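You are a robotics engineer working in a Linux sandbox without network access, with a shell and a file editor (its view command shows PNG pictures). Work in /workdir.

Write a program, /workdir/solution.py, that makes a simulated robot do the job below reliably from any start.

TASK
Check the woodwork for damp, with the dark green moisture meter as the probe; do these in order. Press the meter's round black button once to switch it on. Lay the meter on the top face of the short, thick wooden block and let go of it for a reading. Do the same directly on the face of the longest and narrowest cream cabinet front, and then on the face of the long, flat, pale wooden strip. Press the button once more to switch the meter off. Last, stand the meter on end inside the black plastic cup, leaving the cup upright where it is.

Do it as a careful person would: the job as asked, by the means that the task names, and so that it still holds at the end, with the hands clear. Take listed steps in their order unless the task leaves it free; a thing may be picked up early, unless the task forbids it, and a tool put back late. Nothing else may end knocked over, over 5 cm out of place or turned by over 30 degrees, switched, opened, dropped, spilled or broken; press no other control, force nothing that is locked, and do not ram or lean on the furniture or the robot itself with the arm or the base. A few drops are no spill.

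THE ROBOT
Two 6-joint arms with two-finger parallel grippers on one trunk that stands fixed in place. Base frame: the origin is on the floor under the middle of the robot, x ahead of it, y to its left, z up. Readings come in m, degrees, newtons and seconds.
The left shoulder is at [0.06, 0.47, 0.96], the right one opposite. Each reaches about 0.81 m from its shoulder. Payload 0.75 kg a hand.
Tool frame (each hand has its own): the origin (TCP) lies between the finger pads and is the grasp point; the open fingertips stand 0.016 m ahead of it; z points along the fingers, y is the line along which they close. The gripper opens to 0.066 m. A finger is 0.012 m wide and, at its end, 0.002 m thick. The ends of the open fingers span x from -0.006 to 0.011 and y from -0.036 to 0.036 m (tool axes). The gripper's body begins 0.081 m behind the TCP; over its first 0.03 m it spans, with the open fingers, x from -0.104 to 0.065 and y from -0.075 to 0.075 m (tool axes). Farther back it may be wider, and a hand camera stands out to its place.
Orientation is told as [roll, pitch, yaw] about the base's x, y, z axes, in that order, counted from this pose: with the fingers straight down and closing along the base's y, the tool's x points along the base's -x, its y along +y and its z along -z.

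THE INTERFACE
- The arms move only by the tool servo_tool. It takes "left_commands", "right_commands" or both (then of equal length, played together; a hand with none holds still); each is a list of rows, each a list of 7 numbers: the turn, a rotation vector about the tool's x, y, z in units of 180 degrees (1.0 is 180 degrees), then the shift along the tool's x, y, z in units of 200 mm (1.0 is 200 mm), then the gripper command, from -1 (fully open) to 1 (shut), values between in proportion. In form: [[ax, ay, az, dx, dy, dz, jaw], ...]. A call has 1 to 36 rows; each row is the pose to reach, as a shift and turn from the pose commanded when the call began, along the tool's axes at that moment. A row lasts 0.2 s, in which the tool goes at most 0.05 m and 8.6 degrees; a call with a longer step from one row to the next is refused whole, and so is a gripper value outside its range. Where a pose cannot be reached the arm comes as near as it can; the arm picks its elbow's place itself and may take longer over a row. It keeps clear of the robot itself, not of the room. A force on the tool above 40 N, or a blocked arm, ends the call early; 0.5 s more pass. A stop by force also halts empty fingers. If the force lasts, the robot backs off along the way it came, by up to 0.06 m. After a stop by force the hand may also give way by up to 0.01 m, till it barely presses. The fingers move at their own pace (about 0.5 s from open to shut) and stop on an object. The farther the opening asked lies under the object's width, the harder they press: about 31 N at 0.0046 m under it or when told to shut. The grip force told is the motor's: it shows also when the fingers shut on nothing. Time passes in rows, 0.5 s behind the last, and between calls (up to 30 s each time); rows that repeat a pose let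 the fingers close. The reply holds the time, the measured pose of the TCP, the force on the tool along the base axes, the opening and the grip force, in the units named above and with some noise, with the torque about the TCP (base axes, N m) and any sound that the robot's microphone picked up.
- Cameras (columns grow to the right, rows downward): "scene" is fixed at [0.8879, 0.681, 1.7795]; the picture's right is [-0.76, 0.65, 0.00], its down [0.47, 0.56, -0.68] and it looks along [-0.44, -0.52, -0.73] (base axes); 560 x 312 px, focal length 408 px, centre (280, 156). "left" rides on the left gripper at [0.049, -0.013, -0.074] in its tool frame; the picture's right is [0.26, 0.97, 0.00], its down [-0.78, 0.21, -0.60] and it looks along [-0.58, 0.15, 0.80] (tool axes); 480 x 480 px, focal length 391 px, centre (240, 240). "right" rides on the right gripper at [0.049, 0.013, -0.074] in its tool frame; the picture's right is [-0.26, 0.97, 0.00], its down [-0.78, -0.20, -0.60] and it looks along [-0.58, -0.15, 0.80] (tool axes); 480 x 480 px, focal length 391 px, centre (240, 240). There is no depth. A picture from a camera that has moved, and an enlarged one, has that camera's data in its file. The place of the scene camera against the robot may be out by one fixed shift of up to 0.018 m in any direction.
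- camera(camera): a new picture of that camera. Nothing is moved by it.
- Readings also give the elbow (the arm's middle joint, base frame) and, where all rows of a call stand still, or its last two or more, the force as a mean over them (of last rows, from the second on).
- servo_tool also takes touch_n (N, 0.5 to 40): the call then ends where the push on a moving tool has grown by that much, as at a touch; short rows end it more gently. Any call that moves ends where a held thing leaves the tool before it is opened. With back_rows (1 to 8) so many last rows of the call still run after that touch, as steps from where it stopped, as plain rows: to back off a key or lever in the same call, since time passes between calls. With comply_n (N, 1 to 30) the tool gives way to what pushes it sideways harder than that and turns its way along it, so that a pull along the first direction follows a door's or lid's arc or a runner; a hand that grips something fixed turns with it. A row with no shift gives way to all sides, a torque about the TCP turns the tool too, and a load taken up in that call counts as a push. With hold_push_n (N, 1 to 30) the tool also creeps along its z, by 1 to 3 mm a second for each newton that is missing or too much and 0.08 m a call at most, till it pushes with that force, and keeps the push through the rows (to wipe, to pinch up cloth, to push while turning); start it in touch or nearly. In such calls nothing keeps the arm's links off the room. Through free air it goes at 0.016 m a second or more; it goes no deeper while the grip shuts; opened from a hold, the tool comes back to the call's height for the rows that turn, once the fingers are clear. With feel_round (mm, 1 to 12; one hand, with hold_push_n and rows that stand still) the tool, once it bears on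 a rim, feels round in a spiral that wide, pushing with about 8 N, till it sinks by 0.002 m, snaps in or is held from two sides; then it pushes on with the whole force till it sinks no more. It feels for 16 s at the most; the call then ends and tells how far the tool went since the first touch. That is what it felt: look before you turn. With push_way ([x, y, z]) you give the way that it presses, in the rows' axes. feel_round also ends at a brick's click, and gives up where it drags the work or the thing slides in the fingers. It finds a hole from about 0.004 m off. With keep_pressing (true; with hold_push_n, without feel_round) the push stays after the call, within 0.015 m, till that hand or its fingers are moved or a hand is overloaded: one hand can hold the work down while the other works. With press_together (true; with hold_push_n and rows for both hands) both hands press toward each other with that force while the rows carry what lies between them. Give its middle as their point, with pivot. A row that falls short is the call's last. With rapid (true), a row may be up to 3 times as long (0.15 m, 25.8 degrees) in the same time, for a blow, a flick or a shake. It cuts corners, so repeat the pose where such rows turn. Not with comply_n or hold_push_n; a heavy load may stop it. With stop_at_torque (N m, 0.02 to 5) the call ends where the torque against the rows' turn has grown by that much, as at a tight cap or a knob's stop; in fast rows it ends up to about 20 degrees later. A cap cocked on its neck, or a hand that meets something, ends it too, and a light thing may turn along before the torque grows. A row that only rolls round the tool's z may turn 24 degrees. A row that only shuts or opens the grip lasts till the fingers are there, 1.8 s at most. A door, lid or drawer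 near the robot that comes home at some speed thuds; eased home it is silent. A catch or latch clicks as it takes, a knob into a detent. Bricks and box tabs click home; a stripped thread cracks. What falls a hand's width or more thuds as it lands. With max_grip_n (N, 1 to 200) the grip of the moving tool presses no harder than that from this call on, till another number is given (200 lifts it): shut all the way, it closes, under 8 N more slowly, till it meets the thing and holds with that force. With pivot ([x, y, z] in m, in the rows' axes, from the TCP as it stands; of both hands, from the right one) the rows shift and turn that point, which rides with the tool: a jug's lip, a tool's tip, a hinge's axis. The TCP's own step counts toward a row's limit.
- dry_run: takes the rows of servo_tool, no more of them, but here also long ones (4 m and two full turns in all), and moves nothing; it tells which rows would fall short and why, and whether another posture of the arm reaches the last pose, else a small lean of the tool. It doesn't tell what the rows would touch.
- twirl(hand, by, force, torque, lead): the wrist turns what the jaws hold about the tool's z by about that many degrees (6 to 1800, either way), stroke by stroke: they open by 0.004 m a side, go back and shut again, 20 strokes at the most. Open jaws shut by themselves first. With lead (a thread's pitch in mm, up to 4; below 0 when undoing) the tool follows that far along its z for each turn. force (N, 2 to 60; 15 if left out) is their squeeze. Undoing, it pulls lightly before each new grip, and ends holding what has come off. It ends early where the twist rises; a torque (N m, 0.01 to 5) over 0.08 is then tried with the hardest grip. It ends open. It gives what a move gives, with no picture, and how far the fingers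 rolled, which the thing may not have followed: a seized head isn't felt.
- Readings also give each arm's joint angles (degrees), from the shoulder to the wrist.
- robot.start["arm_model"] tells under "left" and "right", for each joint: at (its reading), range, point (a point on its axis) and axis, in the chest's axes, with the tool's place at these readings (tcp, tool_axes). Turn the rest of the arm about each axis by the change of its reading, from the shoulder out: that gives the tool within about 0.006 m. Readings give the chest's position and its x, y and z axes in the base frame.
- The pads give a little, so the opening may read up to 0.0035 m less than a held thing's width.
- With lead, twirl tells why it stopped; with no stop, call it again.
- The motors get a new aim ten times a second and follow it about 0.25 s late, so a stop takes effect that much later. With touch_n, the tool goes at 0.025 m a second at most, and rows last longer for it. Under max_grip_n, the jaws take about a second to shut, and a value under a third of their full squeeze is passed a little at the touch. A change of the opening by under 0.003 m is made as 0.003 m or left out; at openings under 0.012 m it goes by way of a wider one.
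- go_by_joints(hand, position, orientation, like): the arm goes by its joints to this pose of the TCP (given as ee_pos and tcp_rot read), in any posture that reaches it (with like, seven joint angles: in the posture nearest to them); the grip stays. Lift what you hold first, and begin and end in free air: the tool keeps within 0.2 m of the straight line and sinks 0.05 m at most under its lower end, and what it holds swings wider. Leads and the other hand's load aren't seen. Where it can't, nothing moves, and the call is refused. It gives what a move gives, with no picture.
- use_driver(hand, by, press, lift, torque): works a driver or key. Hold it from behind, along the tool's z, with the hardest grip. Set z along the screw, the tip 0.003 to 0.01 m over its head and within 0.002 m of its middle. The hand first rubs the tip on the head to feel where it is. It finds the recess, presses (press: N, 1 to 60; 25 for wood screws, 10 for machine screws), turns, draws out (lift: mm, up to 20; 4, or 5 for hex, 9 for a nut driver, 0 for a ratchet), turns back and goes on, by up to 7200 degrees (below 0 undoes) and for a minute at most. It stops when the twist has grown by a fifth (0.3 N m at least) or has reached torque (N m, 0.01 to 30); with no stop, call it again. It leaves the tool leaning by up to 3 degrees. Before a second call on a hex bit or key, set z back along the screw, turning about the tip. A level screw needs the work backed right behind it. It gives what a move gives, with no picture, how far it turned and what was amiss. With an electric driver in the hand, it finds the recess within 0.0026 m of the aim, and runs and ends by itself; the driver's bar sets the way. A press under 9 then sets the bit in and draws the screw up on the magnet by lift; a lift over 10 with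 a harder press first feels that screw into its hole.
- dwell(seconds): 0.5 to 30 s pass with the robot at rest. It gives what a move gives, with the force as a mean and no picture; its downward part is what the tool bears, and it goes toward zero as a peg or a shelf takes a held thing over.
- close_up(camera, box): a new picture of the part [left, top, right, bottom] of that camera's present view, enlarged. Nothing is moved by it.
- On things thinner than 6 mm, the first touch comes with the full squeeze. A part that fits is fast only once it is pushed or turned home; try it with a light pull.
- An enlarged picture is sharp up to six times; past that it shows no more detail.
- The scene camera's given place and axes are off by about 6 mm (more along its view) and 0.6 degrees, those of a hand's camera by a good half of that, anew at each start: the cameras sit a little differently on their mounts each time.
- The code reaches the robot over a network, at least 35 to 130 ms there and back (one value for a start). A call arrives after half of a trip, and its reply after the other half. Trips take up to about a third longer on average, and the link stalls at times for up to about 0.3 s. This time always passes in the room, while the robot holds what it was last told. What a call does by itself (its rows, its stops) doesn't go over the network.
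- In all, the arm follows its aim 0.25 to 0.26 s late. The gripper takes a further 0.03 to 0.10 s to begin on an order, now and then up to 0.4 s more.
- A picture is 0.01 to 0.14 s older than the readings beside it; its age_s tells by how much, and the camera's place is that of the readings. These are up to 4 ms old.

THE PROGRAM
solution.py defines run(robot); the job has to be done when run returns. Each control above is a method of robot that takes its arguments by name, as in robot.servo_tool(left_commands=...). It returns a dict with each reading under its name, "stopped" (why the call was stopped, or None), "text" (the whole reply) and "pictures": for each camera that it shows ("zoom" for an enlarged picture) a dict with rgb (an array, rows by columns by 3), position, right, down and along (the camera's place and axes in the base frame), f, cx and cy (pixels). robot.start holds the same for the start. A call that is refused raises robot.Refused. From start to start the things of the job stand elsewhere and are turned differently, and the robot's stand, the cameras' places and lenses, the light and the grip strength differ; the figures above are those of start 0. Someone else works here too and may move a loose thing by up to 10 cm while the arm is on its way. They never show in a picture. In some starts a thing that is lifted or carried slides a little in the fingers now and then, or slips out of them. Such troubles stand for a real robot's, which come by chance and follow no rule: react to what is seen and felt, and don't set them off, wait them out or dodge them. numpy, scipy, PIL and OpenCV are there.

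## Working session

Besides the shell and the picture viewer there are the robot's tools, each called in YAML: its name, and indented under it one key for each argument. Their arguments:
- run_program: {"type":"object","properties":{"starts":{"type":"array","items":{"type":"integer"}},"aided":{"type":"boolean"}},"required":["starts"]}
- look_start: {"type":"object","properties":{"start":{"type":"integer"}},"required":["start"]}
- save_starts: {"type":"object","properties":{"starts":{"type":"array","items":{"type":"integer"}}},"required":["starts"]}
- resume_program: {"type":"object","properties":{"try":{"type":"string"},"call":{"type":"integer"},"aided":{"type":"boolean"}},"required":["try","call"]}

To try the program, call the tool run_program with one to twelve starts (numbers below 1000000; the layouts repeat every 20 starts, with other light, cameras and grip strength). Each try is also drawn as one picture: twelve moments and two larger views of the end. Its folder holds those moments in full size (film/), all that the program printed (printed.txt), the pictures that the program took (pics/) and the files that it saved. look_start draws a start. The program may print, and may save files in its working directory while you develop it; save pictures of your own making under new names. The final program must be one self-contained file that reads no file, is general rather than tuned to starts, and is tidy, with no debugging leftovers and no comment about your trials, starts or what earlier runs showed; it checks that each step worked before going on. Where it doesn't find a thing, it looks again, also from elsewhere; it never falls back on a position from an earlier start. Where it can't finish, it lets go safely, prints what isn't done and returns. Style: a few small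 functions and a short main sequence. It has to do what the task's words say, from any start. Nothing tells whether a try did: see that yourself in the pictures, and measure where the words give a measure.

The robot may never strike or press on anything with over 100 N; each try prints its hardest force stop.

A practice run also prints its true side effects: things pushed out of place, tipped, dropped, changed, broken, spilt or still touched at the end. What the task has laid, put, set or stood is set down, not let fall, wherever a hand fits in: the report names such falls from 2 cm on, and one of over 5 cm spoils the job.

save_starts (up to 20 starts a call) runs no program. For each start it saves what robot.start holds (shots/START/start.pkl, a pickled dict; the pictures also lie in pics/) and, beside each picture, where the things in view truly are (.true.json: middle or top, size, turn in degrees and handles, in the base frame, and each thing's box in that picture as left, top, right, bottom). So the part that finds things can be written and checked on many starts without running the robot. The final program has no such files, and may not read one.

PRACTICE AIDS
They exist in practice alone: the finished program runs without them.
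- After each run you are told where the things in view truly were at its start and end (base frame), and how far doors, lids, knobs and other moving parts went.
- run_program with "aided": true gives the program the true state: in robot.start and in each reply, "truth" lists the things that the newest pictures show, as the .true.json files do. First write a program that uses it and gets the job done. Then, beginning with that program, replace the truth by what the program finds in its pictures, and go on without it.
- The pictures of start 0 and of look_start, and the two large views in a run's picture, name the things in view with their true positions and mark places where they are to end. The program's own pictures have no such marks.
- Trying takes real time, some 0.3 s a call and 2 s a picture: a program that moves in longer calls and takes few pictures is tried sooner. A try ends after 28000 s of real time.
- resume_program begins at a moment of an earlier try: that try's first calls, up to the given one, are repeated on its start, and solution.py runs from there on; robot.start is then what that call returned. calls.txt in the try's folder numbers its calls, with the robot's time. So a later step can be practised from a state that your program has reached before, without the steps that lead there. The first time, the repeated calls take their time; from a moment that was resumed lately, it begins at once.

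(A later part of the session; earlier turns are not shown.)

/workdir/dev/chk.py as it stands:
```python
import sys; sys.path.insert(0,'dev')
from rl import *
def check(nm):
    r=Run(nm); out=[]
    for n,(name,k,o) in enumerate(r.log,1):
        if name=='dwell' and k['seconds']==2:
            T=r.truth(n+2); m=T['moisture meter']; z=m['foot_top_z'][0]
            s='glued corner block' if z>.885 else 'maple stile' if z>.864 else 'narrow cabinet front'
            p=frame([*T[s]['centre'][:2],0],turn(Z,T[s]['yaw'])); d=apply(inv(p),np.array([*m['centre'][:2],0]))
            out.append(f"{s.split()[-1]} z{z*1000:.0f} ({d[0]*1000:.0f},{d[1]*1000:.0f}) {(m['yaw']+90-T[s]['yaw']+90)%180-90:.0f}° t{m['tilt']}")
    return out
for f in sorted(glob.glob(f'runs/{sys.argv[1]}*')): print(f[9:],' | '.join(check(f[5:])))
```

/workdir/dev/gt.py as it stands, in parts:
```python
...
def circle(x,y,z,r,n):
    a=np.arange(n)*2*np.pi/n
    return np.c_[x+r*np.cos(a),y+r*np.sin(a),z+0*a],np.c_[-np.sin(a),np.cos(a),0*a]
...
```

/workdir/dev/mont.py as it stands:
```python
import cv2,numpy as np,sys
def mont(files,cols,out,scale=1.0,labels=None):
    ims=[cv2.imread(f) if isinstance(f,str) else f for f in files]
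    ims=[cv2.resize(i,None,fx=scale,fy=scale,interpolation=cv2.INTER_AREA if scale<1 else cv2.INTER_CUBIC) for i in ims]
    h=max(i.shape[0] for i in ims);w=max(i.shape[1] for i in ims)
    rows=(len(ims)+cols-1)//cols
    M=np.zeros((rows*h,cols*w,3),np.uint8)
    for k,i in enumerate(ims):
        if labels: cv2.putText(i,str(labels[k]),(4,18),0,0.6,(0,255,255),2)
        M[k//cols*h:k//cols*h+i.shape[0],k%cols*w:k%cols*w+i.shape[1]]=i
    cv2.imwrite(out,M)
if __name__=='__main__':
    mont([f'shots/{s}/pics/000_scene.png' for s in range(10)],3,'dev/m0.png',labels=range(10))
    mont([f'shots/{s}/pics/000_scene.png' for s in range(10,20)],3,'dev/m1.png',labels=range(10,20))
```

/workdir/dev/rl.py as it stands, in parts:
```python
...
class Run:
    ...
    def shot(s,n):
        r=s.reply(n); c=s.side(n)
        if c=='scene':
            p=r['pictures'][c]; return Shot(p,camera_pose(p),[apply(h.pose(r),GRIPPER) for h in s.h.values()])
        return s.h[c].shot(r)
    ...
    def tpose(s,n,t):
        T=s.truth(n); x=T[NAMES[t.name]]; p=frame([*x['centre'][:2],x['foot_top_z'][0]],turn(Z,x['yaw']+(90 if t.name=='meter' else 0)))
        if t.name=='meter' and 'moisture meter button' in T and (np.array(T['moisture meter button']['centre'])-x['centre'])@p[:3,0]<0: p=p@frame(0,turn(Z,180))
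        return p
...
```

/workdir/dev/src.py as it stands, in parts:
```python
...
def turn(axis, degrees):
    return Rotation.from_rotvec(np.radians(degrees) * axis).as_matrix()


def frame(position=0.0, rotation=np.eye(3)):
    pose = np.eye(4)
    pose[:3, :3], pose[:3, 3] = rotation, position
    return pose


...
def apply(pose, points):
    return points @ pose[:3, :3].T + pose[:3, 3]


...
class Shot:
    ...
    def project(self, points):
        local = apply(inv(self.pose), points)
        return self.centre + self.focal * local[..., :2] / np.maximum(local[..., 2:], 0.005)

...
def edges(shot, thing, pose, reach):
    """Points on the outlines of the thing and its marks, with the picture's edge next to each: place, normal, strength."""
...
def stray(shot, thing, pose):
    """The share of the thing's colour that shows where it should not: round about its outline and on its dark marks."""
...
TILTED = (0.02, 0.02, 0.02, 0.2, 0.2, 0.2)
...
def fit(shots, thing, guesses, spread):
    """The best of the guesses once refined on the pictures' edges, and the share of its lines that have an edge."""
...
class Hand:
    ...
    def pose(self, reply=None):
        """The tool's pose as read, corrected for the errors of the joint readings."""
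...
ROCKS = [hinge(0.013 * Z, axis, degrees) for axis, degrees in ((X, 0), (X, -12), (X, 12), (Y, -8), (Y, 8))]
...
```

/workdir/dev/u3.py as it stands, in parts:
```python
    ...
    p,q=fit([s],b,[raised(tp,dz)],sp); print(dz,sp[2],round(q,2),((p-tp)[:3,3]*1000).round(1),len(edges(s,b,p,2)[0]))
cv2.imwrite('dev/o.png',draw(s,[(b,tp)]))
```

run_program:
  starts: [203,211,212,213,214,215,216,217,218,219,220,221]
  aided: true

```text
start 203: the program ran to its end; ended at 552 s after 316 calls; force stops 0; side effects: none; picture: runs/032_start203/film.png
truly, at the start (base frame, m): moisture meter button middle [0.606, -0.287, 0.889], slid to -0.0 (shut 0.0, open 0.004); moisture meter middle [0.62, -0.289, 0.871], turned -97.0 degrees; glued corner block middle [0.73, -0.3, 0.877], turned -94.0 degrees; narrow cabinet front middle [0.455, 0.178, 0.848], turned 88.0 degrees; maple stile middle [0.468, 0.03, 0.859], turned 89.0 degrees; black plastic cup middle [0.605, -0.179, 0.887], turned 90.0 degrees; left hinge arm middle [0.37, -0.72, 0.89], turned to -0.0 degrees (shut 0.0, open 80.0)
truly, at the end (base frame, m): moisture meter button middle [0.598, -0.192, 0.917], slid to -0.0 (shut 0.0, open 0.004); moisture meter middle [0.607, -0.177, 0.903], turned 150.0 degrees; glued corner block middle [0.73, -0.3, 0.877], turned -94.0 degrees; narrow cabinet front middle [0.455, 0.178, 0.848], turned 88.0 degrees; maple stile middle [0.468, 0.03, 0.859], turned 89.0 degrees; black plastic cup middle [0.606, -0.177, 0.887], turned 90.0 degrees; right hinge arm middle [0.366, -0.339, 0.89], turned to -0.0 degrees (shut 0.0, open 80.0); left hinge arm middle [0.37, -0.72, 0.89], turned to -0.0 degrees (shut 0.0, open 80.0)
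truly, parts that move: moisture meter button slides from 0 (shut) to 4 (open) mm: -0 at the start, -0 to -0 on the way, -0 at the end; left hinge arm turns from 0 (shut) to 80 (open) degrees: -0 at the start, -0 to -0 on the way, -0 at the end; right hinge arm turns from 0 (shut) to 80 (open) degrees: -0 at the start, -0 to -0 on the way, -0 at the end

start 211: the program ran to its end; ended at 568 s after 341 calls; force stops 3, the hardest at 40 N; side effects: none; picture: runs/032_start211/film.png
truly, at the start (base frame, m): moisture meter button middle [0.523, -0.384, 0.889], slid to -0.0 (shut 0.0, open 0.004); moisture meter middle [0.513, -0.395, 0.871], turned 137.0 degrees; glued corner block middle [0.683, -0.363, 0.877], turned 167.0 degrees; narrow cabinet front middle [0.405, 0.078, 0.848], turned 88.0 degrees; maple stile middle [0.418, -0.069, 0.859], turned 89.0 degrees; black plastic cup middle [0.555, -0.278, 0.887], turned 90.0 degrees; right hinge arm middle [0.317, -0.439, 0.89], turned to -0.0 degrees (shut 0.0, open 80.0)
truly, at the end (base frame, m): moisture meter button middle [0.546, -0.264, 0.889], slid to -0.0 (shut 0.0, open 0.004); moisture meter middle [0.554, -0.28, 0.903], turned -150.0 degrees; glued corner block middle [0.683, -0.363, 0.877], turned 167.0 degrees; narrow cabinet front middle [0.405, 0.078, 0.848], turned 88.0 degrees; maple stile middle [0.418, -0.069, 0.859], turned 89.0 degrees; black plastic cup middle [0.555, -0.28, 0.887], turned 90.0 degrees; right hinge arm middle [0.317, -0.439, 0.89], turned to -0.0 degrees (shut 0.0, open 80.0); left hinge arm middle [0.321, -0.82, 0.89], turned to -0.0 degrees (shut 0.0, open 80.0)
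truly, parts that move: moisture meter button slides from 0 (shut) to 4 (open) mm: -0 at the start, -0 to -0 on the way, -0 at the end; right hinge arm turns from 0 (shut) to 80 (open) degrees: -0 at the start, -0 to -0 on the way, -0 at the end; left hinge arm turns from 0 (shut) to 80 (open) degrees: -0 at the start, -0 to -0 on the way, -0 at the end
[80 156s] MISHAP the meter slipped from the fingers
[176 306s] MISHAP the meter slipped from the fingers
[292 486s] MISHAP the meter slipped from the fingers

start 212: the program ran to its end; ended at 456 s after 271 calls; force stops 0; side effects: none; picture: runs/032_start212/film.png
truly, at the start (base frame, m): moisture meter button middle [0.423, -0.27, 0.889], slid to -0.0 (shut 0.0, open 0.004); moisture meter middle [0.409, -0.273, 0.871], turned 103.0 degrees; glued corner block middle [0.723, -0.332, 0.877], turned 4.0 degrees; narrow cabinet front middle [0.405, 0.178, 0.848], turned 88.0 degrees; maple stile middle [0.418, 0.03, 0.859], turned 89.0 degrees; black plastic cup middle [0.555, -0.179, 0.887], turned 90.0 degrees; right hinge arm middle [0.316, -0.339, 0.89], turned to -0.0 degrees (shut 0.0, open 80.0); hinged cabinet front middle [0.553, -0.535, 0.85], turned 91.0 degrees
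truly, at the end (base frame, m): moisture meter button middle [0.538, -0.173, 0.889], slid to -0.0 (shut 0.0, open 0.004); moisture meter middle [0.553, -0.181, 0.903], turned -119.0 degrees; glued corner block middle [0.723, -0.332, 0.877], turned 4.0 degrees; narrow cabinet front middle [0.405, 0.178, 0.848], turned 88.0 degrees; maple stile middle [0.418, 0.03, 0.859], turned 89.0 degrees; black plastic cup middle [0.554, -0.181, 0.887], turned 89.0 degrees; right hinge arm middle [0.316, -0.339, 0.89], turned to -0.0 degrees (shut 0.0, open 80.0); left hinge arm middle [0.32, -0.72, 0.89], turned to -0.0 degrees (shut 0.0, open 80.0); plain cabinet front middle [0.526, -0.555, 0.829], turned 89.0 degrees; hinged cabinet front middle [0.553, -0.535, 0.85], turned 91.0 degrees
truly, parts that move: moisture meter button slides from 0 (shut) to 4 (open) mm: -0 at the start, -0 to -0 on the way, -0 at the end; right hinge arm turns from 0 (shut) to 80 (open) degrees: -0 at the start, -0 to -0 on the way, -0 at the end; left hinge arm turns from 0 (shut) to 80 (open) degrees: -0 at the start, -0 to -0 on the way, -0 at the end

start 213: the program ran to its end; ended at 577 s after 334 calls; force stops 0; side effects: none; picture: runs/032_start213/film.png
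truly, at the start (base frame, m): moisture meter button middle [0.417, -0.354, 0.889], slid to -0.0 (shut 0.0, open 0.004); moisture meter middle [0.41, -0.342, 0.871], turned 30.0 degrees; glued corner block middle [0.725, -0.338, 0.877], turned -35.0 degrees; narrow cabinet front middle [0.405, 0.128, 0.848], turned 88.0 degrees; maple stile middle [0.418, -0.019, 0.859], turned 89.0 degrees; black plastic cup middle [0.555, -0.228, 0.887], turned 90.0 degrees; right hinge arm middle [0.317, -0.389, 0.89], turned to -0.0 degrees (shut 0.0, open 80.0); hinged cabinet front middle [0.553, -0.585, 0.85], turned 91.0 degrees
truly, at the end (base frame, m): moisture meter button middle [0.538, -0.215, 0.889], slid to -0.0 (shut 0.0, open 0.004); moisture meter middle [0.551, -0.227, 0.903], turned -133.0 degrees; glued corner block middle [0.725, -0.338, 0.877], turned -35.0 degrees; narrow cabinet front middle [0.405, 0.128, 0.848], turned 88.0 degrees; maple stile middle [0.418, -0.019, 0.859], turned 89.0 degrees; black plastic cup middle [0.551, -0.226, 0.887], turned 73.0 degrees; right hinge arm middle [0.317, -0.389, 0.89], turned to -0.0 degrees (shut 0.0, open 80.0); left hinge arm middle [0.321, -0.77, 0.89], turned to -0.0 degrees (shut 0.0, open 80.0); hinged cabinet front middle [0.553, -0.585, 0.85], turned 91.0 degrees; plain cabinet front middle [0.526, -0.605, 0.829], turned 89.0 degrees
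truly, parts that move: moisture meter button slides from 0 (shut) to 4 (open) mm: -0 at the start, -0 to -0 on the way, -0 at the end; right hinge arm turns from 0 (shut) to 80 (open) degrees: -0 at the start, -0 to -0 on the way, -0 at the end; left hinge arm turns from 0 (shut) to 80 (open) degrees: -0 at the start, -0 to -0 on the way, -0 at the end
[133 246s] MISHAP the meter did not come to rest where it should

start 214: the program ran to its end; ended at 484 s after 289 calls; force stops 0; side effects: none; picture: runs/032_start214/film.png
truly, at the start (base frame, m): moisture meter button middle [0.419, -0.344, 0.889], slid to -0.0 (shut 0.0, open 0.004); moisture meter middle [0.411, -0.332, 0.871], turned 34.0 degrees; glued corner block middle [0.654, -0.351, 0.877], turned -153.0 degrees; narrow cabinet front middle [0.405, 0.128, 0.848], turned 88.0 degrees; maple stile middle [0.418, -0.02, 0.859], turned 89.0 degrees; black plastic cup middle [0.555, -0.229, 0.887], turned 90.0 degrees; right hinge arm middle [0.316, -0.389, 0.89], turned to -0.0 degrees (shut 0.0, open 80.0)
truly, at the end (base frame, m): moisture meter button middle [0.537, -0.228, 0.889], slid to -0.0 (shut 0.0, open 0.004); moisture meter middle [0.555, -0.231, 0.903], turned -99.0 degrees; glued corner block middle [0.654, -0.351, 0.877], turned -153.0 degrees; narrow cabinet front middle [0.405, 0.128, 0.848], turned 88.0 degrees; maple stile middle [0.418, -0.02, 0.859], turned 89.0 degrees; black plastic cup middle [0.555, -0.231, 0.887], turned 89.0 degrees; right hinge arm middle [0.316, -0.389, 0.89], turned to -0.0 degrees (shut 0.0, open 80.0); left hinge arm middle [0.32, -0.77, 0.89], turned to -0.0 degrees (shut 0.0, open 80.0); hinged cabinet front middle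 [0.553, -0.585, 0.85], turned 91.0 degrees; plain cabinet front middle [0.526, -0.605, 0.829], turned 89.0 degrees
truly, parts that move: moisture meter button slides from 0 (shut) to 4 (open) mm: -0 at the start, -0 to -0 on the way, -0 at the end; right hinge arm turns from 0 (shut) to 80 (open) degrees: -0 at the start, -0 to -0 on the way, -0 at the end; left hinge arm turns from 0 (shut) to 80 (open) degrees: -0 at the start, -0 to -0 on the way, -0 at the end
[242 408s] MISHAP the meter slipped from the fingers

start 215: the program ran to its end; ended at 473 s after 280 calls; force stops 0; side effects: none; picture: runs/032_start215/film.png
truly, at the start (base frame, m): moisture meter button middle [0.4, -0.265, 0.889], slid to -0.0 (shut 0.0, open 0.004); moisture meter middle [0.413, -0.258, 0.871], turned -63.0 degrees; glued corner block middle [0.703, -0.21, 0.877], turned -174.0 degrees; narrow cabinet front middle [0.405, 0.228, 0.848], turned 88.0 degrees; maple stile middle [0.418, 0.08, 0.859], turned 89.0 degrees; black plastic cup middle [0.555, -0.129, 0.887], turned 90.0 degrees; right hinge arm middle [0.316, -0.289, 0.89], turned to -0.0 degrees (shut 0.0, open 80.0); short cabinet front middle [0.471, 0.142, 0.829], turned 89.0 degrees; hinged cabinet front middle [0.553, -0.485, 0.85], turned 91.0 degrees; plain cabinet front middle [0.526, -0.505, 0.829], turned 89.0 degrees
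truly, at the end (base frame, m): moisture meter button middle [0.54, -0.127, 0.917], slid to -0.0 (shut 0.0, open 0.004); moisture meter middle [0.557, -0.127, 0.903], turned 91.0 degrees; glued corner block middle [0.703, -0.21, 0.877], turned -174.0 degrees; narrow cabinet front middle [0.405, 0.228, 0.848], turned 88.0 degrees; maple stile middle [0.418, 0.081, 0.859], turned 89.0 degrees; black plastic cup middle [0.557, -0.128, 0.887], turned 90.0 degrees; right hinge arm middle [0.316, -0.289, 0.89], turned to -0.0 degrees (shut 0.0, open 80.0); left hinge arm middle [0.32, -0.67, 0.89], turned to -0.0 degrees (shut 0.0, open 80.0); plain cabinet front middle [0.526, -0.505, 0.829], turned 89.0 degrees; hinged cabinet front middle [0.553, -0.485, 0.85], turned 91.0 degrees
truly, parts that move: moisture meter button slides from 0 (shut) to 4 (open) mm: -0 at the start, -0 to -0 on the way, -0 at the end; right hinge arm turns from 0 (shut) to 80 (open) degrees: -0 at the start, -0 to -0 on the way, -0 at the end; left hinge arm turns from 0 (shut) to 80 (open) degrees: -0 at the start, -0 to -0 on the way, -0 at the end
[72 148s] MISHAP the meter is not where it was

start 216: the program ran to its end; ended at 450 s after 269 calls; force stops 0; side effects: none; picture: runs/032_start216/film.png
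truly, at the start (base frame, m): moisture meter button middle [0.423, -0.358, 0.889], slid to -0.0 (shut 0.0, open 0.004); moisture meter middle [0.424, -0.344, 0.871], turned -5.0 degrees; glued corner block middle [0.734, -0.324, 0.877], turned -134.0 degrees; narrow cabinet front middle [0.405, 0.128, 0.848], turned 88.0 degrees; maple stile middle [0.418, -0.02, 0.859], turned 89.0 degrees; black plastic cup middle [0.555, -0.229, 0.887], turned 90.0 degrees; right hinge arm middle [0.316, -0.389, 0.89], turned to -0.0 degrees (shut 0.0, open 80.0); hinged cabinet front middle [0.553, -0.585, 0.85], turned 91.0 degrees; plain cabinet front middle [0.526, -0.605, 0.829], turned 89.0 degrees
truly, at the end (base frame, m): moisture meter button middle [0.54, -0.224, 0.889], slid to -0.0 (shut 0.0, open 0.004); moisture meter middle [0.558, -0.227, 0.903], turned -99.0 degrees; glued corner block middle [0.734, -0.324, 0.877], turned -134.0 degrees; narrow cabinet front middle [0.405, 0.128, 0.848], turned 88.0 degrees; maple stile middle [0.418, -0.02, 0.859], turned 89.0 degrees; black plastic cup middle [0.558, -0.227, 0.887], turned 90.0 degrees; right hinge arm middle [0.316, -0.389, 0.89], turned to -0.0 degrees (shut 0.0, open 80.0); left hinge arm middle [0.32, -0.77, 0.89], turned to -0.0 degrees (shut 0.0, open 80.0); hinged cabinet front middle [0.553, -0.585, 0.85], turned 91.0 degrees; plain cabinet front middle [0.526, -0.605, 0.829], turned 89.0 degrees
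truly, parts that move: moisture meter button slides from 0 (shut) to 4 (open) mm: -0 at the start, -0 to -0 on the way, -0 at the end; right hinge arm turns from 0 (shut) to 80 (open) degrees: -0 at the start, -0 to -0 on the way, -0 at the end; left hinge arm turns from 0 (shut) to 80 (open) degrees: -0 at the start, -0 to -0 on the way, -0 at the end

start 217: the program ran to its end; ended at 457 s after 274 calls; force stops 0; side effects: none; picture: runs/032_start217/film.png
truly, at the start (base frame, m): moisture meter button middle [0.528, -0.28, 0.889], slid to -0.0 (shut 0.0, open 0.004); moisture meter middle [0.514, -0.277, 0.871], turned 78.0 degrees; glued corner block middle [0.704, -0.324, 0.877], turned -171.0 degrees; narrow cabinet front middle [0.455, 0.178, 0.848], turned 88.0 degrees; maple stile middle [0.468, 0.031, 0.859], turned 89.0 degrees; black plastic cup middle [0.605, -0.178, 0.887], turned 90.0 degrees; right hinge arm middle [0.367, -0.339, 0.89], turned to -0.0 degrees (shut 0.0, open 80.0)
truly, at the end (base frame, m): moisture meter button middle [0.588, -0.173, 0.889], slid to -0.0 (shut 0.0, open 0.004); moisture meter middle [0.605, -0.179, 0.903], turned -110.0 degrees; glued corner block middle [0.704, -0.324, 0.877], turned -171.0 degrees; narrow cabinet front middle [0.455, 0.178, 0.848], turned 88.0 degrees; maple stile middle [0.468, 0.031, 0.859], turned 89.0 degrees; black plastic cup middle [0.605, -0.179, 0.887], turned 90.0 degrees; right hinge arm middle [0.367, -0.339, 0.89], turned to -0.0 degrees (shut 0.0, open 80.0); left hinge arm middle [0.371, -0.72, 0.89], turned to -0.0 degrees (shut 0.0, open 80.0)
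truly, parts that move: moisture meter button slides from 0 (shut) to 4 (open) mm: -0 at the start, -0 to -0 on the way, -0 at the end; right hinge arm turns from 0 (shut) to 80 (open) degrees: -0 at the start, -0 to -0 on the way, -0 at the end; left hinge arm turns from 0 (shut) to 80 (open) degrees: -0 at the start, -0 to -0 on the way, -0 at the end

start 218: the program ran to its end; ended at 452 s after 269 calls; force stops 0; side effects: none; picture: runs/032_start218/film.png
truly, at the start (base frame, m): moisture meter button middle [0.428, -0.292, 0.889], slid to -0.0 (shut 0.0, open 0.004); moisture meter middle [0.416, -0.285, 0.871], turned 58.0 degrees; glued corner block middle [0.623, -0.299, 0.877], turned 165.0 degrees; narrow cabinet front middle [0.405, 0.178, 0.848], turned 88.0 degrees; maple stile middle [0.418, 0.031, 0.859], turned 89.0 degrees; black plastic cup middle [0.555, -0.178, 0.887], turned 90.0 degrees; right hinge arm middle [0.317, -0.339, 0.89], turned to -0.0 degrees (shut 0.0, open 80.0); short cabinet front middle [0.471, 0.092, 0.829], turned 89.0 degrees; hinged cabinet front middle [0.553, -0.535, 0.85], turned 91.0 degrees
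truly, at the end (base frame, m): moisture meter button middle [0.539, -0.177, 0.889], slid to -0.0 (shut 0.0, open 0.004); moisture meter middle [0.556, -0.181, 0.903], turned -101.0 degrees; glued corner block middle [0.623, -0.299, 0.877], turned 165.0 degrees; narrow cabinet front middle [0.405, 0.178, 0.848], turned 88.0 degrees; maple stile middle [0.418, 0.031, 0.859], turned 89.0 degrees; black plastic cup middle [0.556, -0.181, 0.887], turned 89.0 degrees; right hinge arm middle [0.317, -0.339, 0.89], turned to -0.0 degrees (shut 0.0, open 80.0); left hinge arm middle [0.321, -0.72, 0.89], turned to -0.0 degrees (shut 0.0, open 80.0); plain cabinet front middle [0.526, -0.555, 0.829], turned 89.0 degrees; hinged cabinet front middle [0.553, -0.535, 0.85], turned 91.0 degrees
truly, parts that move: moisture meter button slides from 0 (shut) to 4 (open) mm: -0 at the start, -0 to -0 on the way, -0 at the end; right hinge arm turns from 0 (shut) to 80 (open) degrees: -0 at the start, -0 to -0 on the way, -0 at the end; left hinge arm turns from 0 (shut) to 80 (open) degrees: -0 at the start, -0 to -0 on the way, -0 at the end

start 219: the program ran to its end; ended at 465 s after 276 calls; force stops 1, the hardest at 40 N; side effects: none; picture: runs/032_start219/film.png
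truly, at the start (base frame, m): moisture meter button middle [0.522, -0.256, 0.889], slid to -0.0 (shut 0.0, open 0.004); moisture meter middle [0.536, -0.256, 0.871], turned -90.0 degrees; glued corner block middle [0.754, -0.274, 0.877], turned -171.0 degrees; narrow cabinet front middle [0.405, 0.228, 0.848], turned 88.0 degrees; maple stile middle [0.418, 0.08, 0.859], turned 89.0 degrees; black plastic cup middle [0.555, -0.129, 0.887], turned 90.0 degrees; right hinge arm middle [0.316, -0.289, 0.89], turned to -0.0 degrees (shut 0.0, open 80.0); short cabinet front middle [0.471, 0.142, 0.829], turned 89.0 degrees
truly, at the end (base frame, m): moisture meter button middle [0.535, -0.13, 0.917], slid to -0.0 (shut 0.0, open 0.004); moisture meter middle [0.553, -0.13, 0.903], turned 90.0 degrees; glued corner block middle [0.754, -0.274, 0.877], turned -171.0 degrees; narrow cabinet front middle [0.405, 0.228, 0.848], turned 88.0 degrees; maple stile middle [0.418, 0.08, 0.859], turned 89.0 degrees; black plastic cup middle [0.554, -0.129, 0.887], turned 90.0 degrees; right hinge arm middle [0.316, -0.289, 0.89], turned to -0.0 degrees (shut 0.0, open 80.0); left hinge arm middle [0.32, -0.67, 0.89], turned to -0.0 degrees (shut 0.0, open 80.0); plain cabinet front middle [0.526, -0.505, 0.829], turned 89.0 degrees; hinged cabinet front middle [0.553, -0.485, 0.85], turned 91.0 degrees
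truly, parts that move: moisture meter button slides from 0 (shut) to 4 (open) mm: -0 at the start, -0 to 3.9 on the way, -0 at the end; right hinge arm turns from 0 (shut) to 80 (open) degrees: -0 at the start, -0 to -0 on the way, -0 at the end; left hinge arm turns from 0 (shut) to 80 (open) degrees: -0 at the start, -0 to -0 on the way, -0 at the end

start 220: the program ran to its end; ended at 180 s after 95 calls; force stops 0; side effects: none; picture: runs/032_start220/film.png
truly, at the start (base frame, m): moisture meter button middle [0.445, -0.248, 0.889], slid to -0.0 (shut 0.0, open 0.004); moisture meter middle [0.457, -0.256, 0.871], turned -123.0 degrees; glued corner block middle [0.682, -0.27, 0.877], turned -12.0 degrees; narrow cabinet front middle [0.405, 0.228, 0.848], turned 88.0 degrees; maple stile middle [0.418, 0.08, 0.859], turned 89.0 degrees; black plastic cup middle [0.555, -0.129, 0.887], turned 90.0 degrees; right hinge arm middle [0.316, -0.289, 0.89], turned to -0.0 degrees (shut 0.0, open 80.0); short cabinet front middle [0.471, 0.142, 0.829], turned 89.0 degrees
truly, at the end (base frame, m): moisture meter middle [0.457, -0.256, 0.871], turned -123.0 degrees; glued corner block middle [0.682, -0.27, 0.877], turned -12.0 degrees; narrow cabinet front middle [0.405, 0.228, 0.848], turned 88.0 degrees; maple stile middle [0.418, 0.08, 0.859], turned 89.0 degrees; black plastic cup middle [0.555, -0.129, 0.887], turned 90.0 degrees; right hinge arm middle [0.316, -0.289, 0.89], turned to -0.0 degrees (shut 0.0, open 80.0); left hinge arm middle [0.32, -0.67, 0.89], turned to -0.0 degrees (shut 0.0, open 80.0); plain cabinet front middle [0.526, -0.505, 0.829], turned 89.0 degrees; hinged cabinet front middle [0.553, -0.485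, 0.85], turned 91.0 degrees
truly, parts that move: moisture meter button slides from 0 (shut) to 4 (open) mm: -0 at the start, -0 to -0 on the way, -0 at the end; right hinge arm turns from 0 (shut) to 80 (open) degrees: -0 at the start, -0 to -0 on the way, -0 at the end; left hinge arm turns from 0 (shut) to 80 (open) degrees: -0 at the start, -0 to -0 on the way, -0 at the end
[54 117s] MISHAP the meter is not where it was
[62 128s] MISHAP the meter is not where it was
[70 140s] MISHAP the meter is not where it was
[78 151s] MISHAP the meter is not where it was
[86 164s] MISHAP the meter is not where it was
[94 176s] MISHAP the meter is not where it was
Stopped: the meter is not where it was. Not done: switching the meter on, the reading on the block, the reading on the cabinet front, the reading on its panel, the reading on the strip, switching the meter off, standing the meter in the cup.

start 221: the program ran to its end; ended at 465 s after 282 calls; force stops 0; side effects: none; picture: runs/032_start221/film.png
truly, at the start (base frame, m): moisture meter button middle [0.409, -0.375, 0.889], slid to -0.0 (shut 0.0, open 0.004); moisture meter middle [0.423, -0.377, 0.871], turned -97.0 degrees; glued corner block middle [0.681, -0.377, 0.877], turned -21.0 degrees; narrow cabinet front middle [0.405, 0.078, 0.848], turned 88.0 degrees; maple stile middle [0.418, -0.07, 0.859], turned 89.0 degrees; black plastic cup middle [0.555, -0.279, 0.887], turned 90.0 degrees; right hinge arm middle [0.316, -0.439, 0.89], turned to -0.0 degrees (shut 0.0, open 80.0)
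truly, at the end (base frame, m): moisture meter button middle [0.545, -0.291, 0.917], slid to -0.0 (shut 0.0, open 0.004); moisture meter middle [0.554, -0.276, 0.903], turned 149.0 degrees; glued corner block middle [0.681, -0.377, 0.877], turned -21.0 degrees; narrow cabinet front middle [0.405, 0.078, 0.848], turned 88.0 degrees; maple stile middle [0.418, -0.07, 0.859], turned 89.0 degrees; black plastic cup middle [0.554, -0.277, 0.887], turned 90.0 degrees; right hinge arm middle [0.316, -0.439, 0.89], turned to -0.0 degrees (shut 0.0, open 80.0); left hinge arm middle [0.32, -0.82, 0.89], turned to -0.0 degrees (shut 0.0, open 80.0)
truly, parts that move: moisture meter button slides from 0 (shut) to 4 (open) mm: -0 at the start, -0 to -0 on the way, -0 at the end; right hinge arm turns from 0 (shut) to 80 (open) degrees: -0 at the start, -0 to -0 on the way, -0 at the end; left hinge arm turns from 0 (shut) to 80 (open) degrees: -0 at the start, -0 to -0 on the way, -0 at the end
```

```bash
cd /workdir; cat runs/032_start220/notes.txt | cut -c1-150 | head -40; for s in 211 213 215; do echo == $s; grep -B7 -A5 "MISHAP\|STOP" runs/032_start$s/notes.txt | cut -c1-170; done; python3 dev/chk.py 032
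```

```text
[0 0s] == finding the things
[25 40s] cal left 187 [-3.  2. -8.  9. 26. 37. -3. -6.  0.]
[25 40s] rec strip [0.26 0.52 0.82 0.58 0.33]
[25 40s]     strip q 0.92 at [0.415 0.081 0.86 ] yaw -91 err [-2.7  0.6  0.7] -0.3 tilt 0
[27 56s]     cabinet front q 0.89 at [0.403 0.228 0.849] yaw 88 err [-2.4  0.5  0.8] 0.3 tilt 0
[48 89s] cal right 419 [-13.   2.  -3.  36.  18.  24.  -1.  -6.   0.]
[48 89s] rec meter [0.27 0.54 0.78 0.66 0.47]
[48 89s]     meter q 0.67 at [ 0.454 -0.254  0.867] yaw 148 err [-3.   1.5 -3.7] 0.7 tilt 0
[48 89s] rec block [0.18 0.33 0.54 0.44 0.25]
[48 89s]     block q 0.95 at [ 0.682 -0.269  0.874] yaw 169 err [ 0.   0.5 -3.2] 0.6 tilt 0
[48 89s] rec cup [0.46 0.67 0.57 0.43 0.27]
[48 89s]     cup q 0.78 at [ 0.553 -0.126  0.887] yaw 9 err [-1.7  3.2 -0.5] 9.0 tilt 0
[48 89s] == switching the meter on
[51 109s] rec meter [0.78]
[51 109s]     meter q 0.55 at [ 0.455 -0.253  0.867] yaw 147 err [-1.7  2.8 -3.7] 0.3 tilt 0
[51 109s] rec meter [0.57 0.74 0.78 0.68 0.59]
[51 109s]     meter q 0.63 at [ 0.455 -0.254  0.874] yaw 147 err [-2.3  2.4  3.2] -0.5 tilt 0
[51 109s] display 0.97
[54 117s]     meter q 0.51 at [ 0.457 -0.253  0.866] yaw 149 err [ 0.1  3.2 -5.3] 2.0 tilt 0
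[54 117s] MISHAP the meter is not where it was
[59 125s] rec meter [0.76]
[59 125s]     meter q 0.66 at [ 0.453 -0.255  0.874] yaw 147 err [-3.9  1.3  3.2] -0.4 tilt 0
[59 125s] display 0.97
[62 128s]     meter q 0.50 at [ 0.457 -0.253  0.866] yaw 149 err [-0.2  2.8 -4.7] 2.0 tilt 0
[62 128s] MISHAP the meter is not where it was
[67 136s] rec meter [0.76]
[67 136s]     meter q 0.69 at [ 0.453 -0.255  0.874] yaw 148 err [-3.9  0.9  3.2] 0.9 tilt 0
[67 136s] display 0.97
[70 140s]     meter q 0.45 at [ 0.457 -0.253  0.866] yaw 149 err [-0.3  3.2 -5. ] 2.1 tilt 0
[70 140s] MISHAP the meter is not where it was
[75 148s] rec meter [0.76]
[75 148s]     meter q 0.68 at [ 0.453 -0.255  0.874] yaw 148 err [-3.9  1.1  3.2] 0.7 tilt 0
[75 148s] display 0.96
[78 151s]     meter q 0.49 at [ 0.457 -0.253  0.866] yaw 149 err [-0.3  3.1 -5.3] 2.1 tilt 0
[78 151s] MISHAP the meter is not where it was
[83 159s] rec meter [0.76]
[83 159s]     meter q 0.65 at [ 0.453 -0.255  0.874] yaw 148 err [-3.9  0.9  3.2] 0.8 tilt 0
[83 159s] rec meter [0.69 0.78 0.76 0.67 0.56]
[83 159s]     meter q 0.63 at [ 0.454 -0.255  0.868] yaw 147 err [-2.6  1.5 -2.7] -0.2 tilt 0
[83 159s] display 0.96
== 211
[65 129s] rec meter [0.87]
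[65 129s]     meter q 0.71 at [ 0.513 -0.395  0.867] yaw 48 err [ 1.2 -0.  -4. ] 0.9 tilt 0
[68 135s] rec block [0.85]
[68 135s]     block q 0.98 at [ 0.683 -0.362  0.877] yaw -13 err [-0.2  0.6  0.4] -0.0 tilt 0
[68 135s] plan right block 5.7 lean 20 tip [0.    0.    0.009] posture [ 0.57 -9.34 68.4  28.26]
[71 141s]     meter q 0.77 at [ 0.513 -0.395  0.869] yaw 48 err [ 1.   0.2 -1.6] 0.5 tilt 0
[78 151s] sink 5 [-0.2 -1.  -1.1] [3.9, 0.2, 6.3]
[80 156s] STOP stopped in row 6 (right hand): the held thing left the tool; the commanded pose is now the measured 
[80 156s] MISHAP the meter slipped from the fingers
[85 164s] rec meter [0.81]
[85 164s]     meter q 0.76 at [ 0.511 -0.401  0.871] yaw 57 err [-0.4  0.7 -0.2] 1.3 tilt 0
[88 168s] rec block [0.84]
[88 168s]     block q 0.98 at [ 0.683 -0.362  0.878] yaw 167 err [-0.2  0.7  0.5] 0.2 tilt 0
[88 168s] plan right block 10.1 lean 20 tip [0.012 0.    0.009] posture [ 0.58 -3.3  68.27  9.68]
[91 174s]     meter q 0.78 at [ 0.511 -0.402  0.87 ] yaw 57 err [-0.1  0.1 -1.2] 0.7 tilt 0
[98 184s] sink 4 [ 0.1  0.3 -1.4] [3.8, 0.6, 6.3]
[104 195s] STOP stopped in row 2 (right hand): the force on the tool passed its limit at 40 N (the readings are from
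[106 196s] STOP stopped in row 2 (right hand): the force on the tool passed its limit at 40 N (the readings are from
[110 199s] hold 0.81 [-0.3  0.  -1.4] [ 0.1 -4.1 -0.2]
[110 199s]     meter q 0.81 at [ 0.667 -0.359  0.941] yaw 2 err [-0.3 -0.4  0.1] -0.1 tilt 3
[117 209s] sink 30 [ 2.7 -0.  -0.5] [27.6, 5.3, 16.1]
[121 216s] STOP stopped in row 4 (right hand): the force on the tool passed its limit at 40 N (the readings are from
[125 221s]     meter q 0.78 at [ 0.669 -0.36   0.909] yaw 2 err [-0.5 -0.5  0.4] 0.3 tilt 0
[125 221s] laid [ 0.3 -0.5 -0.1]
[125 221s] == the reading on the cabinet front
[128 227s] rec meter [0.83]
[128 227s]     meter q 0.78 at [ 0.669 -0.359  0.909] yaw 3 err [0.3 0.2 0.5] 0.8 tilt 0
--
[157 274s] laid [-0.8  1.1  0.7]
[158 279s] == the reading on its panel
[161 284s] rec meter [0.73]
[161 284s]     meter q 0.66 at [0.321 0.011 0.871] yaw 87 err [0.7 7.  0.4] -0.5 tilt 0
[161 284s] plan left cabinet front 2.4 lean 0 tip [0.    0.    0.009] posture [ 0.49  0.   66.48 50.34]
[164 289s]     meter q 0.62 at [0.321 0.012 0.873] yaw 86 err [1.  7.9 2.1] -0.8 tilt 0
[171 299s] sink 6 [-0.1 -0.5 -1.1] [2.4, -4.8, 6.7]
[176 306s] STOP stopped in row 1 (left hand): the held thing left the tool; the commanded pose is now the measured o
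[176 306s] MISHAP the meter slipped from the fingers
[181 314s] rec meter [0.73]
[181 314s]     meter q 0.66 at [0.414 0.155 0.871] yaw 89 err [0.7 5.  7.6] -0.0 tilt 0
[181 314s] rec meter [0.62 0.75 0.73 0.62 0.52]
[181 314s]     meter q 0.72 at [0.414 0.154 0.865] yaw 89 err [1.4 3.7 2.1] -0.5 tilt 0
[181 314s] plan left cabinet front 2.4 lean 0 tip [0.    0.    0.009] posture [   0.48    0.     65.83 -128.9 ]
--
[277 460s] rec meter [0.86]
[277 460s]     meter q 0.73 at [ 0.428 -0.001  0.88 ] yaw 90 err [-1.  -0.2 -2.2] 0.7 tilt 0
[280 464s] rec cup [0.75]
[280 464s]     cup q 0.80 at [ 0.555 -0.278  0.889] yaw 1 err [-0.4 -0.1  1.7] 0.5 tilt 0
[280 464s] plan right cup 40.9 lean 40 tip [-0.038  0.     0.009] posture [  0.52 -51.73  77.32 -75.98]
[283 471s]     meter q 0.85 at [0.428 0.001 0.881] yaw 89 err [-0.9  1.7 -1.1] 0.1 tilt 0
[289 481s] sink 6 [ 1.6 -1.1  1.2] [4.4, 2.6, 5.2]
[292 486s] STOP stopped in row 2 (right hand): the held thing left the tool; the commanded pose is now the measured 
[292 486s] MISHAP the meter slipped from the fingers
[297 495s] rec cup [0.73]
[297 495s]     cup q 0.86 at [ 0.555 -0.278  0.889] yaw 24 err [ 0.  -0.   1.7] 24.3 tilt 0
[297 495s] green 0.026128964
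[300 499s] rec meter [0.88]
[300 499s]     meter q 0.41 at [ 0.432 -0.05   0.871] yaw 75 err [  1.8   0.8 -11.1] 1.1 tilt 0
== 213
[105 201s]     meter q 0.81 at [ 0.729 -0.336  0.908] yaw -20 err [-0.2 -0.1 -0.8] -1.3 tilt 0
[105 201s] plan right cabinet front 82.4 lean 45 tip [0.    0.    0.009] posture [  0.42  63.33  27.87 -87.76]
[108 207s]     meter q 0.77 at [ 0.729 -0.336  0.908] yaw -20 err [ 0.1  0.3 -1.2] -0.5 tilt 0
[115 218s] sink 6 [ 0.1 -1.   0.3] [5.9, 2.3, 5.6]
[123 232s] hold 0.72 [-5.4 -0.2 -5.9] [ 0.4  8.9 -0.4]
[123 232s]     meter q 0.72 at [0.313 0.002 0.922] yaw 88 err [ 0.8 -1.1 -6.9] -1.0 tilt 1
[133 246s] sink 12 [  2.2   2.2 -15.1] [-0.1, 0.5, 12.0]
[133 246s] MISHAP the meter did not come to rest where it should
[148 270s] sink 29 [ 3.6  0.7 -7. ] [2.9, 2.3, 12.8]
[159 291s] rec meter [0.78]
[159 291s]     meter q 0.79 at [ 0.736 -0.335  0.908] yaw -20 err [ 0.7  0.8 -1.3] -0.7 tilt 0
[159 291s] plan right cabinet front 83.1 lean 40 tip [-0.024  0.     0.009] posture [  0.41  51.42  29.69 -77.48]
[162 297s]     meter q 0.74 at [ 0.736 -0.335  0.908] yaw -19 err [ 1.   1.1 -1.4] 0.5 tilt 0
== 215
[64 135s] == the reading on the block
[66 137s] rec meter [0.82]
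[66 137s]     meter q 0.71 at [ 0.411 -0.259  0.873] yaw -152 err [-2.  -0.2  1.9] 0.6 tilt 0
[69 142s] rec block [0.78]
[69 142s]     block q 1.00 at [ 0.702 -0.208  0.876] yaw 6 err [-1.   1.5 -1.2] 0.5 tilt 0
[69 142s] plan right block 35.0 lean 20 tip [ 0.036 -0.     0.009] posture [ 0.59 -0.44 71.78  1.3 ]
[72 148s]     meter q 0.51 at [ 0.412 -0.258  0.869] yaw -153 err [-0.9  0.6 -1.7] 0.5 tilt 0
[72 148s] MISHAP the meter is not where it was
[77 157s] rec meter [0.83]
[77 157s]     meter q 0.73 at [ 0.411 -0.26   0.873] yaw -152 err [-1.8 -0.6  2. ] 0.7 tilt 0
[80 161s] rec block [0.78]
[80 161s]     block q 0.99 at [ 0.702 -0.209  0.876] yaw 6 err [-1.3  1.4 -1. ] 0.4 tilt 0
[80 161s] plan right block 34.2 lean 20 tip [ 0.036 -0.     0.009] posture [ 0.59 -0.49 71.68  1.44]
start203 block z896 (13,4) 77° t0 | front z858 (-182,97) 1° t0 | front z850 (76,2) 0° t0 | stile z869 (-34,1) 0° t0
start211 block z896 (15,-1) 15° t0 | front z858 (-77,82) -1° t0 | front z850 (78,-6) 2° t0 | stile z869 (66,-9) 0° t0
start212 block z896 (-14,1) -30° t0 | front z858 (-183,82) 1° t0 | front z850 (78,2) 0° t0 | stile z869 (-29,0) -1° t0
start213 block z896 (2,4) 16° t0 | front z858 (-127,86) 1° t0 | front z850 (92,5) 1° t0 | stile z869 (21,3) 0° t0
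start214 block z896 (-1,-0) 0° t0 | front z858 (-123,91) 1° t0 | front z850 (77,4) 0° t0 | stile z869 (15,2) 0° t0
start215 block z896 (17,-1) 16° t0 | front z858 (-229,83) -1° t0 | front z850 (79,-0) 1° t0 | stile z869 (-73,2) 0° t0
start216 block z896 (-2,2) -16° t0 | front z858 (-125,86) 2° t0 | front z850 (78,2) 0° t0 | stile z869 (18,1) 0° t0
start217 block z896 (-1,-1) -15° t0 | front z858 (-183,85) -1° t0 | front z850 (77,2) 1° t0 | stile z869 (-29,0) 0° t0
start218 block z896 (-1,-1) 0° t0 | front z858 (-175,96) 0° t0 | front z850 (80,-1) 0° t0 | stile z869 (-30,0) -1° t0
start219 block z896 (14,4) -30° t0 | front z858 (-227,98) 1° t0 | front z850 (76,3) 1° t0 | stile z869 (-75,-0) 0° t0
start220 
start221 block z896 (1,3) 1° t0 | front z858 (-80,95) 0° t0 | front z850 (78,-0) 1° t0 | stile z869 (65,0) 0° t0
```

```bash
cd /workdir; cat > dev/u8.py <<'E'
from rl import *
ims=[]
for nm,n,xyz,yaw in (('032_start220',54,[0.457,-0.253,0.866],149),('032_start215',72,[0.412,-0.258,0.869],-153),('031_start209',140,[0.307,0.01,0.869],-95)):
    r=Run(nm); s=r.shot(n); m=r.b.meter; p0=frame(np.array(xyz)-.013*Z,turn(Z,yaw))
    p,q=fit([s],m,[p0@k for k in ROCKS],TILTED)
    im=cv2.resize(cv2.cvtColor(np.clip(s.image*1.6,0,255).astype('u1'),cv2.COLOR_RGB2BGR),None,fx=1,fy=1); im[s.seen==0]//=2
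    zoom=s.focal/norm(s.pose[:3,3]-apply(p,m.height*Z)); reach=max(.001*zoom,2)
    P,U,N,S=edges(s,m,p,reach); px=s.project(apply(p,P)); ms=((px-U)*N).sum(1)
    for u,st,mm in zip(px,S,ms): cv2.circle(im,tuple(np.round(u).astype(int)),2,(0,255*st,255*(1-st)) if abs(mm)<.75*reach else (255,0,0),-1)
    print(nm,q,stray(s,m,p),len(S),(np.abs(ms)<.75*reach).mean(),S.mean(),reach,p[2,2],((p-r.tpose(n,m))[:3,3]*1000).round(1))
    ims.append(np.vstack([im,cv2.cvtColor((s.colours['green']*255).astype('u1'),cv2.COLOR_GRAY2BGR)]))
cv2.imwrite('dev/o.png',np.hstack(ims))
E
python3 dev/u8.py
```

```text
Traceback (most recent call last):
  File "/workdir/dev/u8.py", line 9, in <module>
    for u,st,mm in zip(px,S,ms): cv2.circle(im,tuple(np.round(u).astype(int)),2,(0,255*st,255*(1-st)) if abs(mm)<.75*reach else (255,0,0),-1)
                                 ~~~~~~~~~~^^^^^^^^^^^^^^^^^^^^^^^^^^^^^^^^^^^^^^^^^^^^^^^^^^^^^^^^^^^^^^^^^^^^^^^^^^^^^^^^^^^^^^^^^^^^^^^^^^
cv2.error: OpenCV(4.12.0) :-1: error: (-5:Bad argument) in function 'circle'
> Overload resolution failed:
>  - Scalar value for argument 'color' is not numeric
>  - Scalar value for argument 'color' is not numeric
```

View /workdir/dev/o.png

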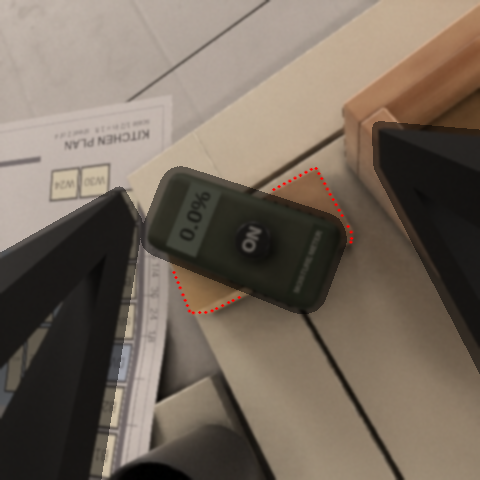

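```bash
cd /workdir; sed -i 's/(0,255\*st,255\*(1-st))/(0,int(255*st),int(255*(1-st)))/' dev/u8.py; python3 dev/u8.py
```

```text
032_start220 0.52027667 0.12246503 191 0.774869109947644 0.9070278 2 0.9875547452127849 [ 0.5  5.2 -5.2]
032_start215 0.71817476 0.07145339 172 0.8895348837209303 0.89529395 2 0.999417865899245 [-1.   0.7 -1.4]
031_start209 0.8307076 0.011915056 216 0.875 0.9344428 2.2457276152308676 0.9964291713313173 [-3.2  4.1  3.6]
```

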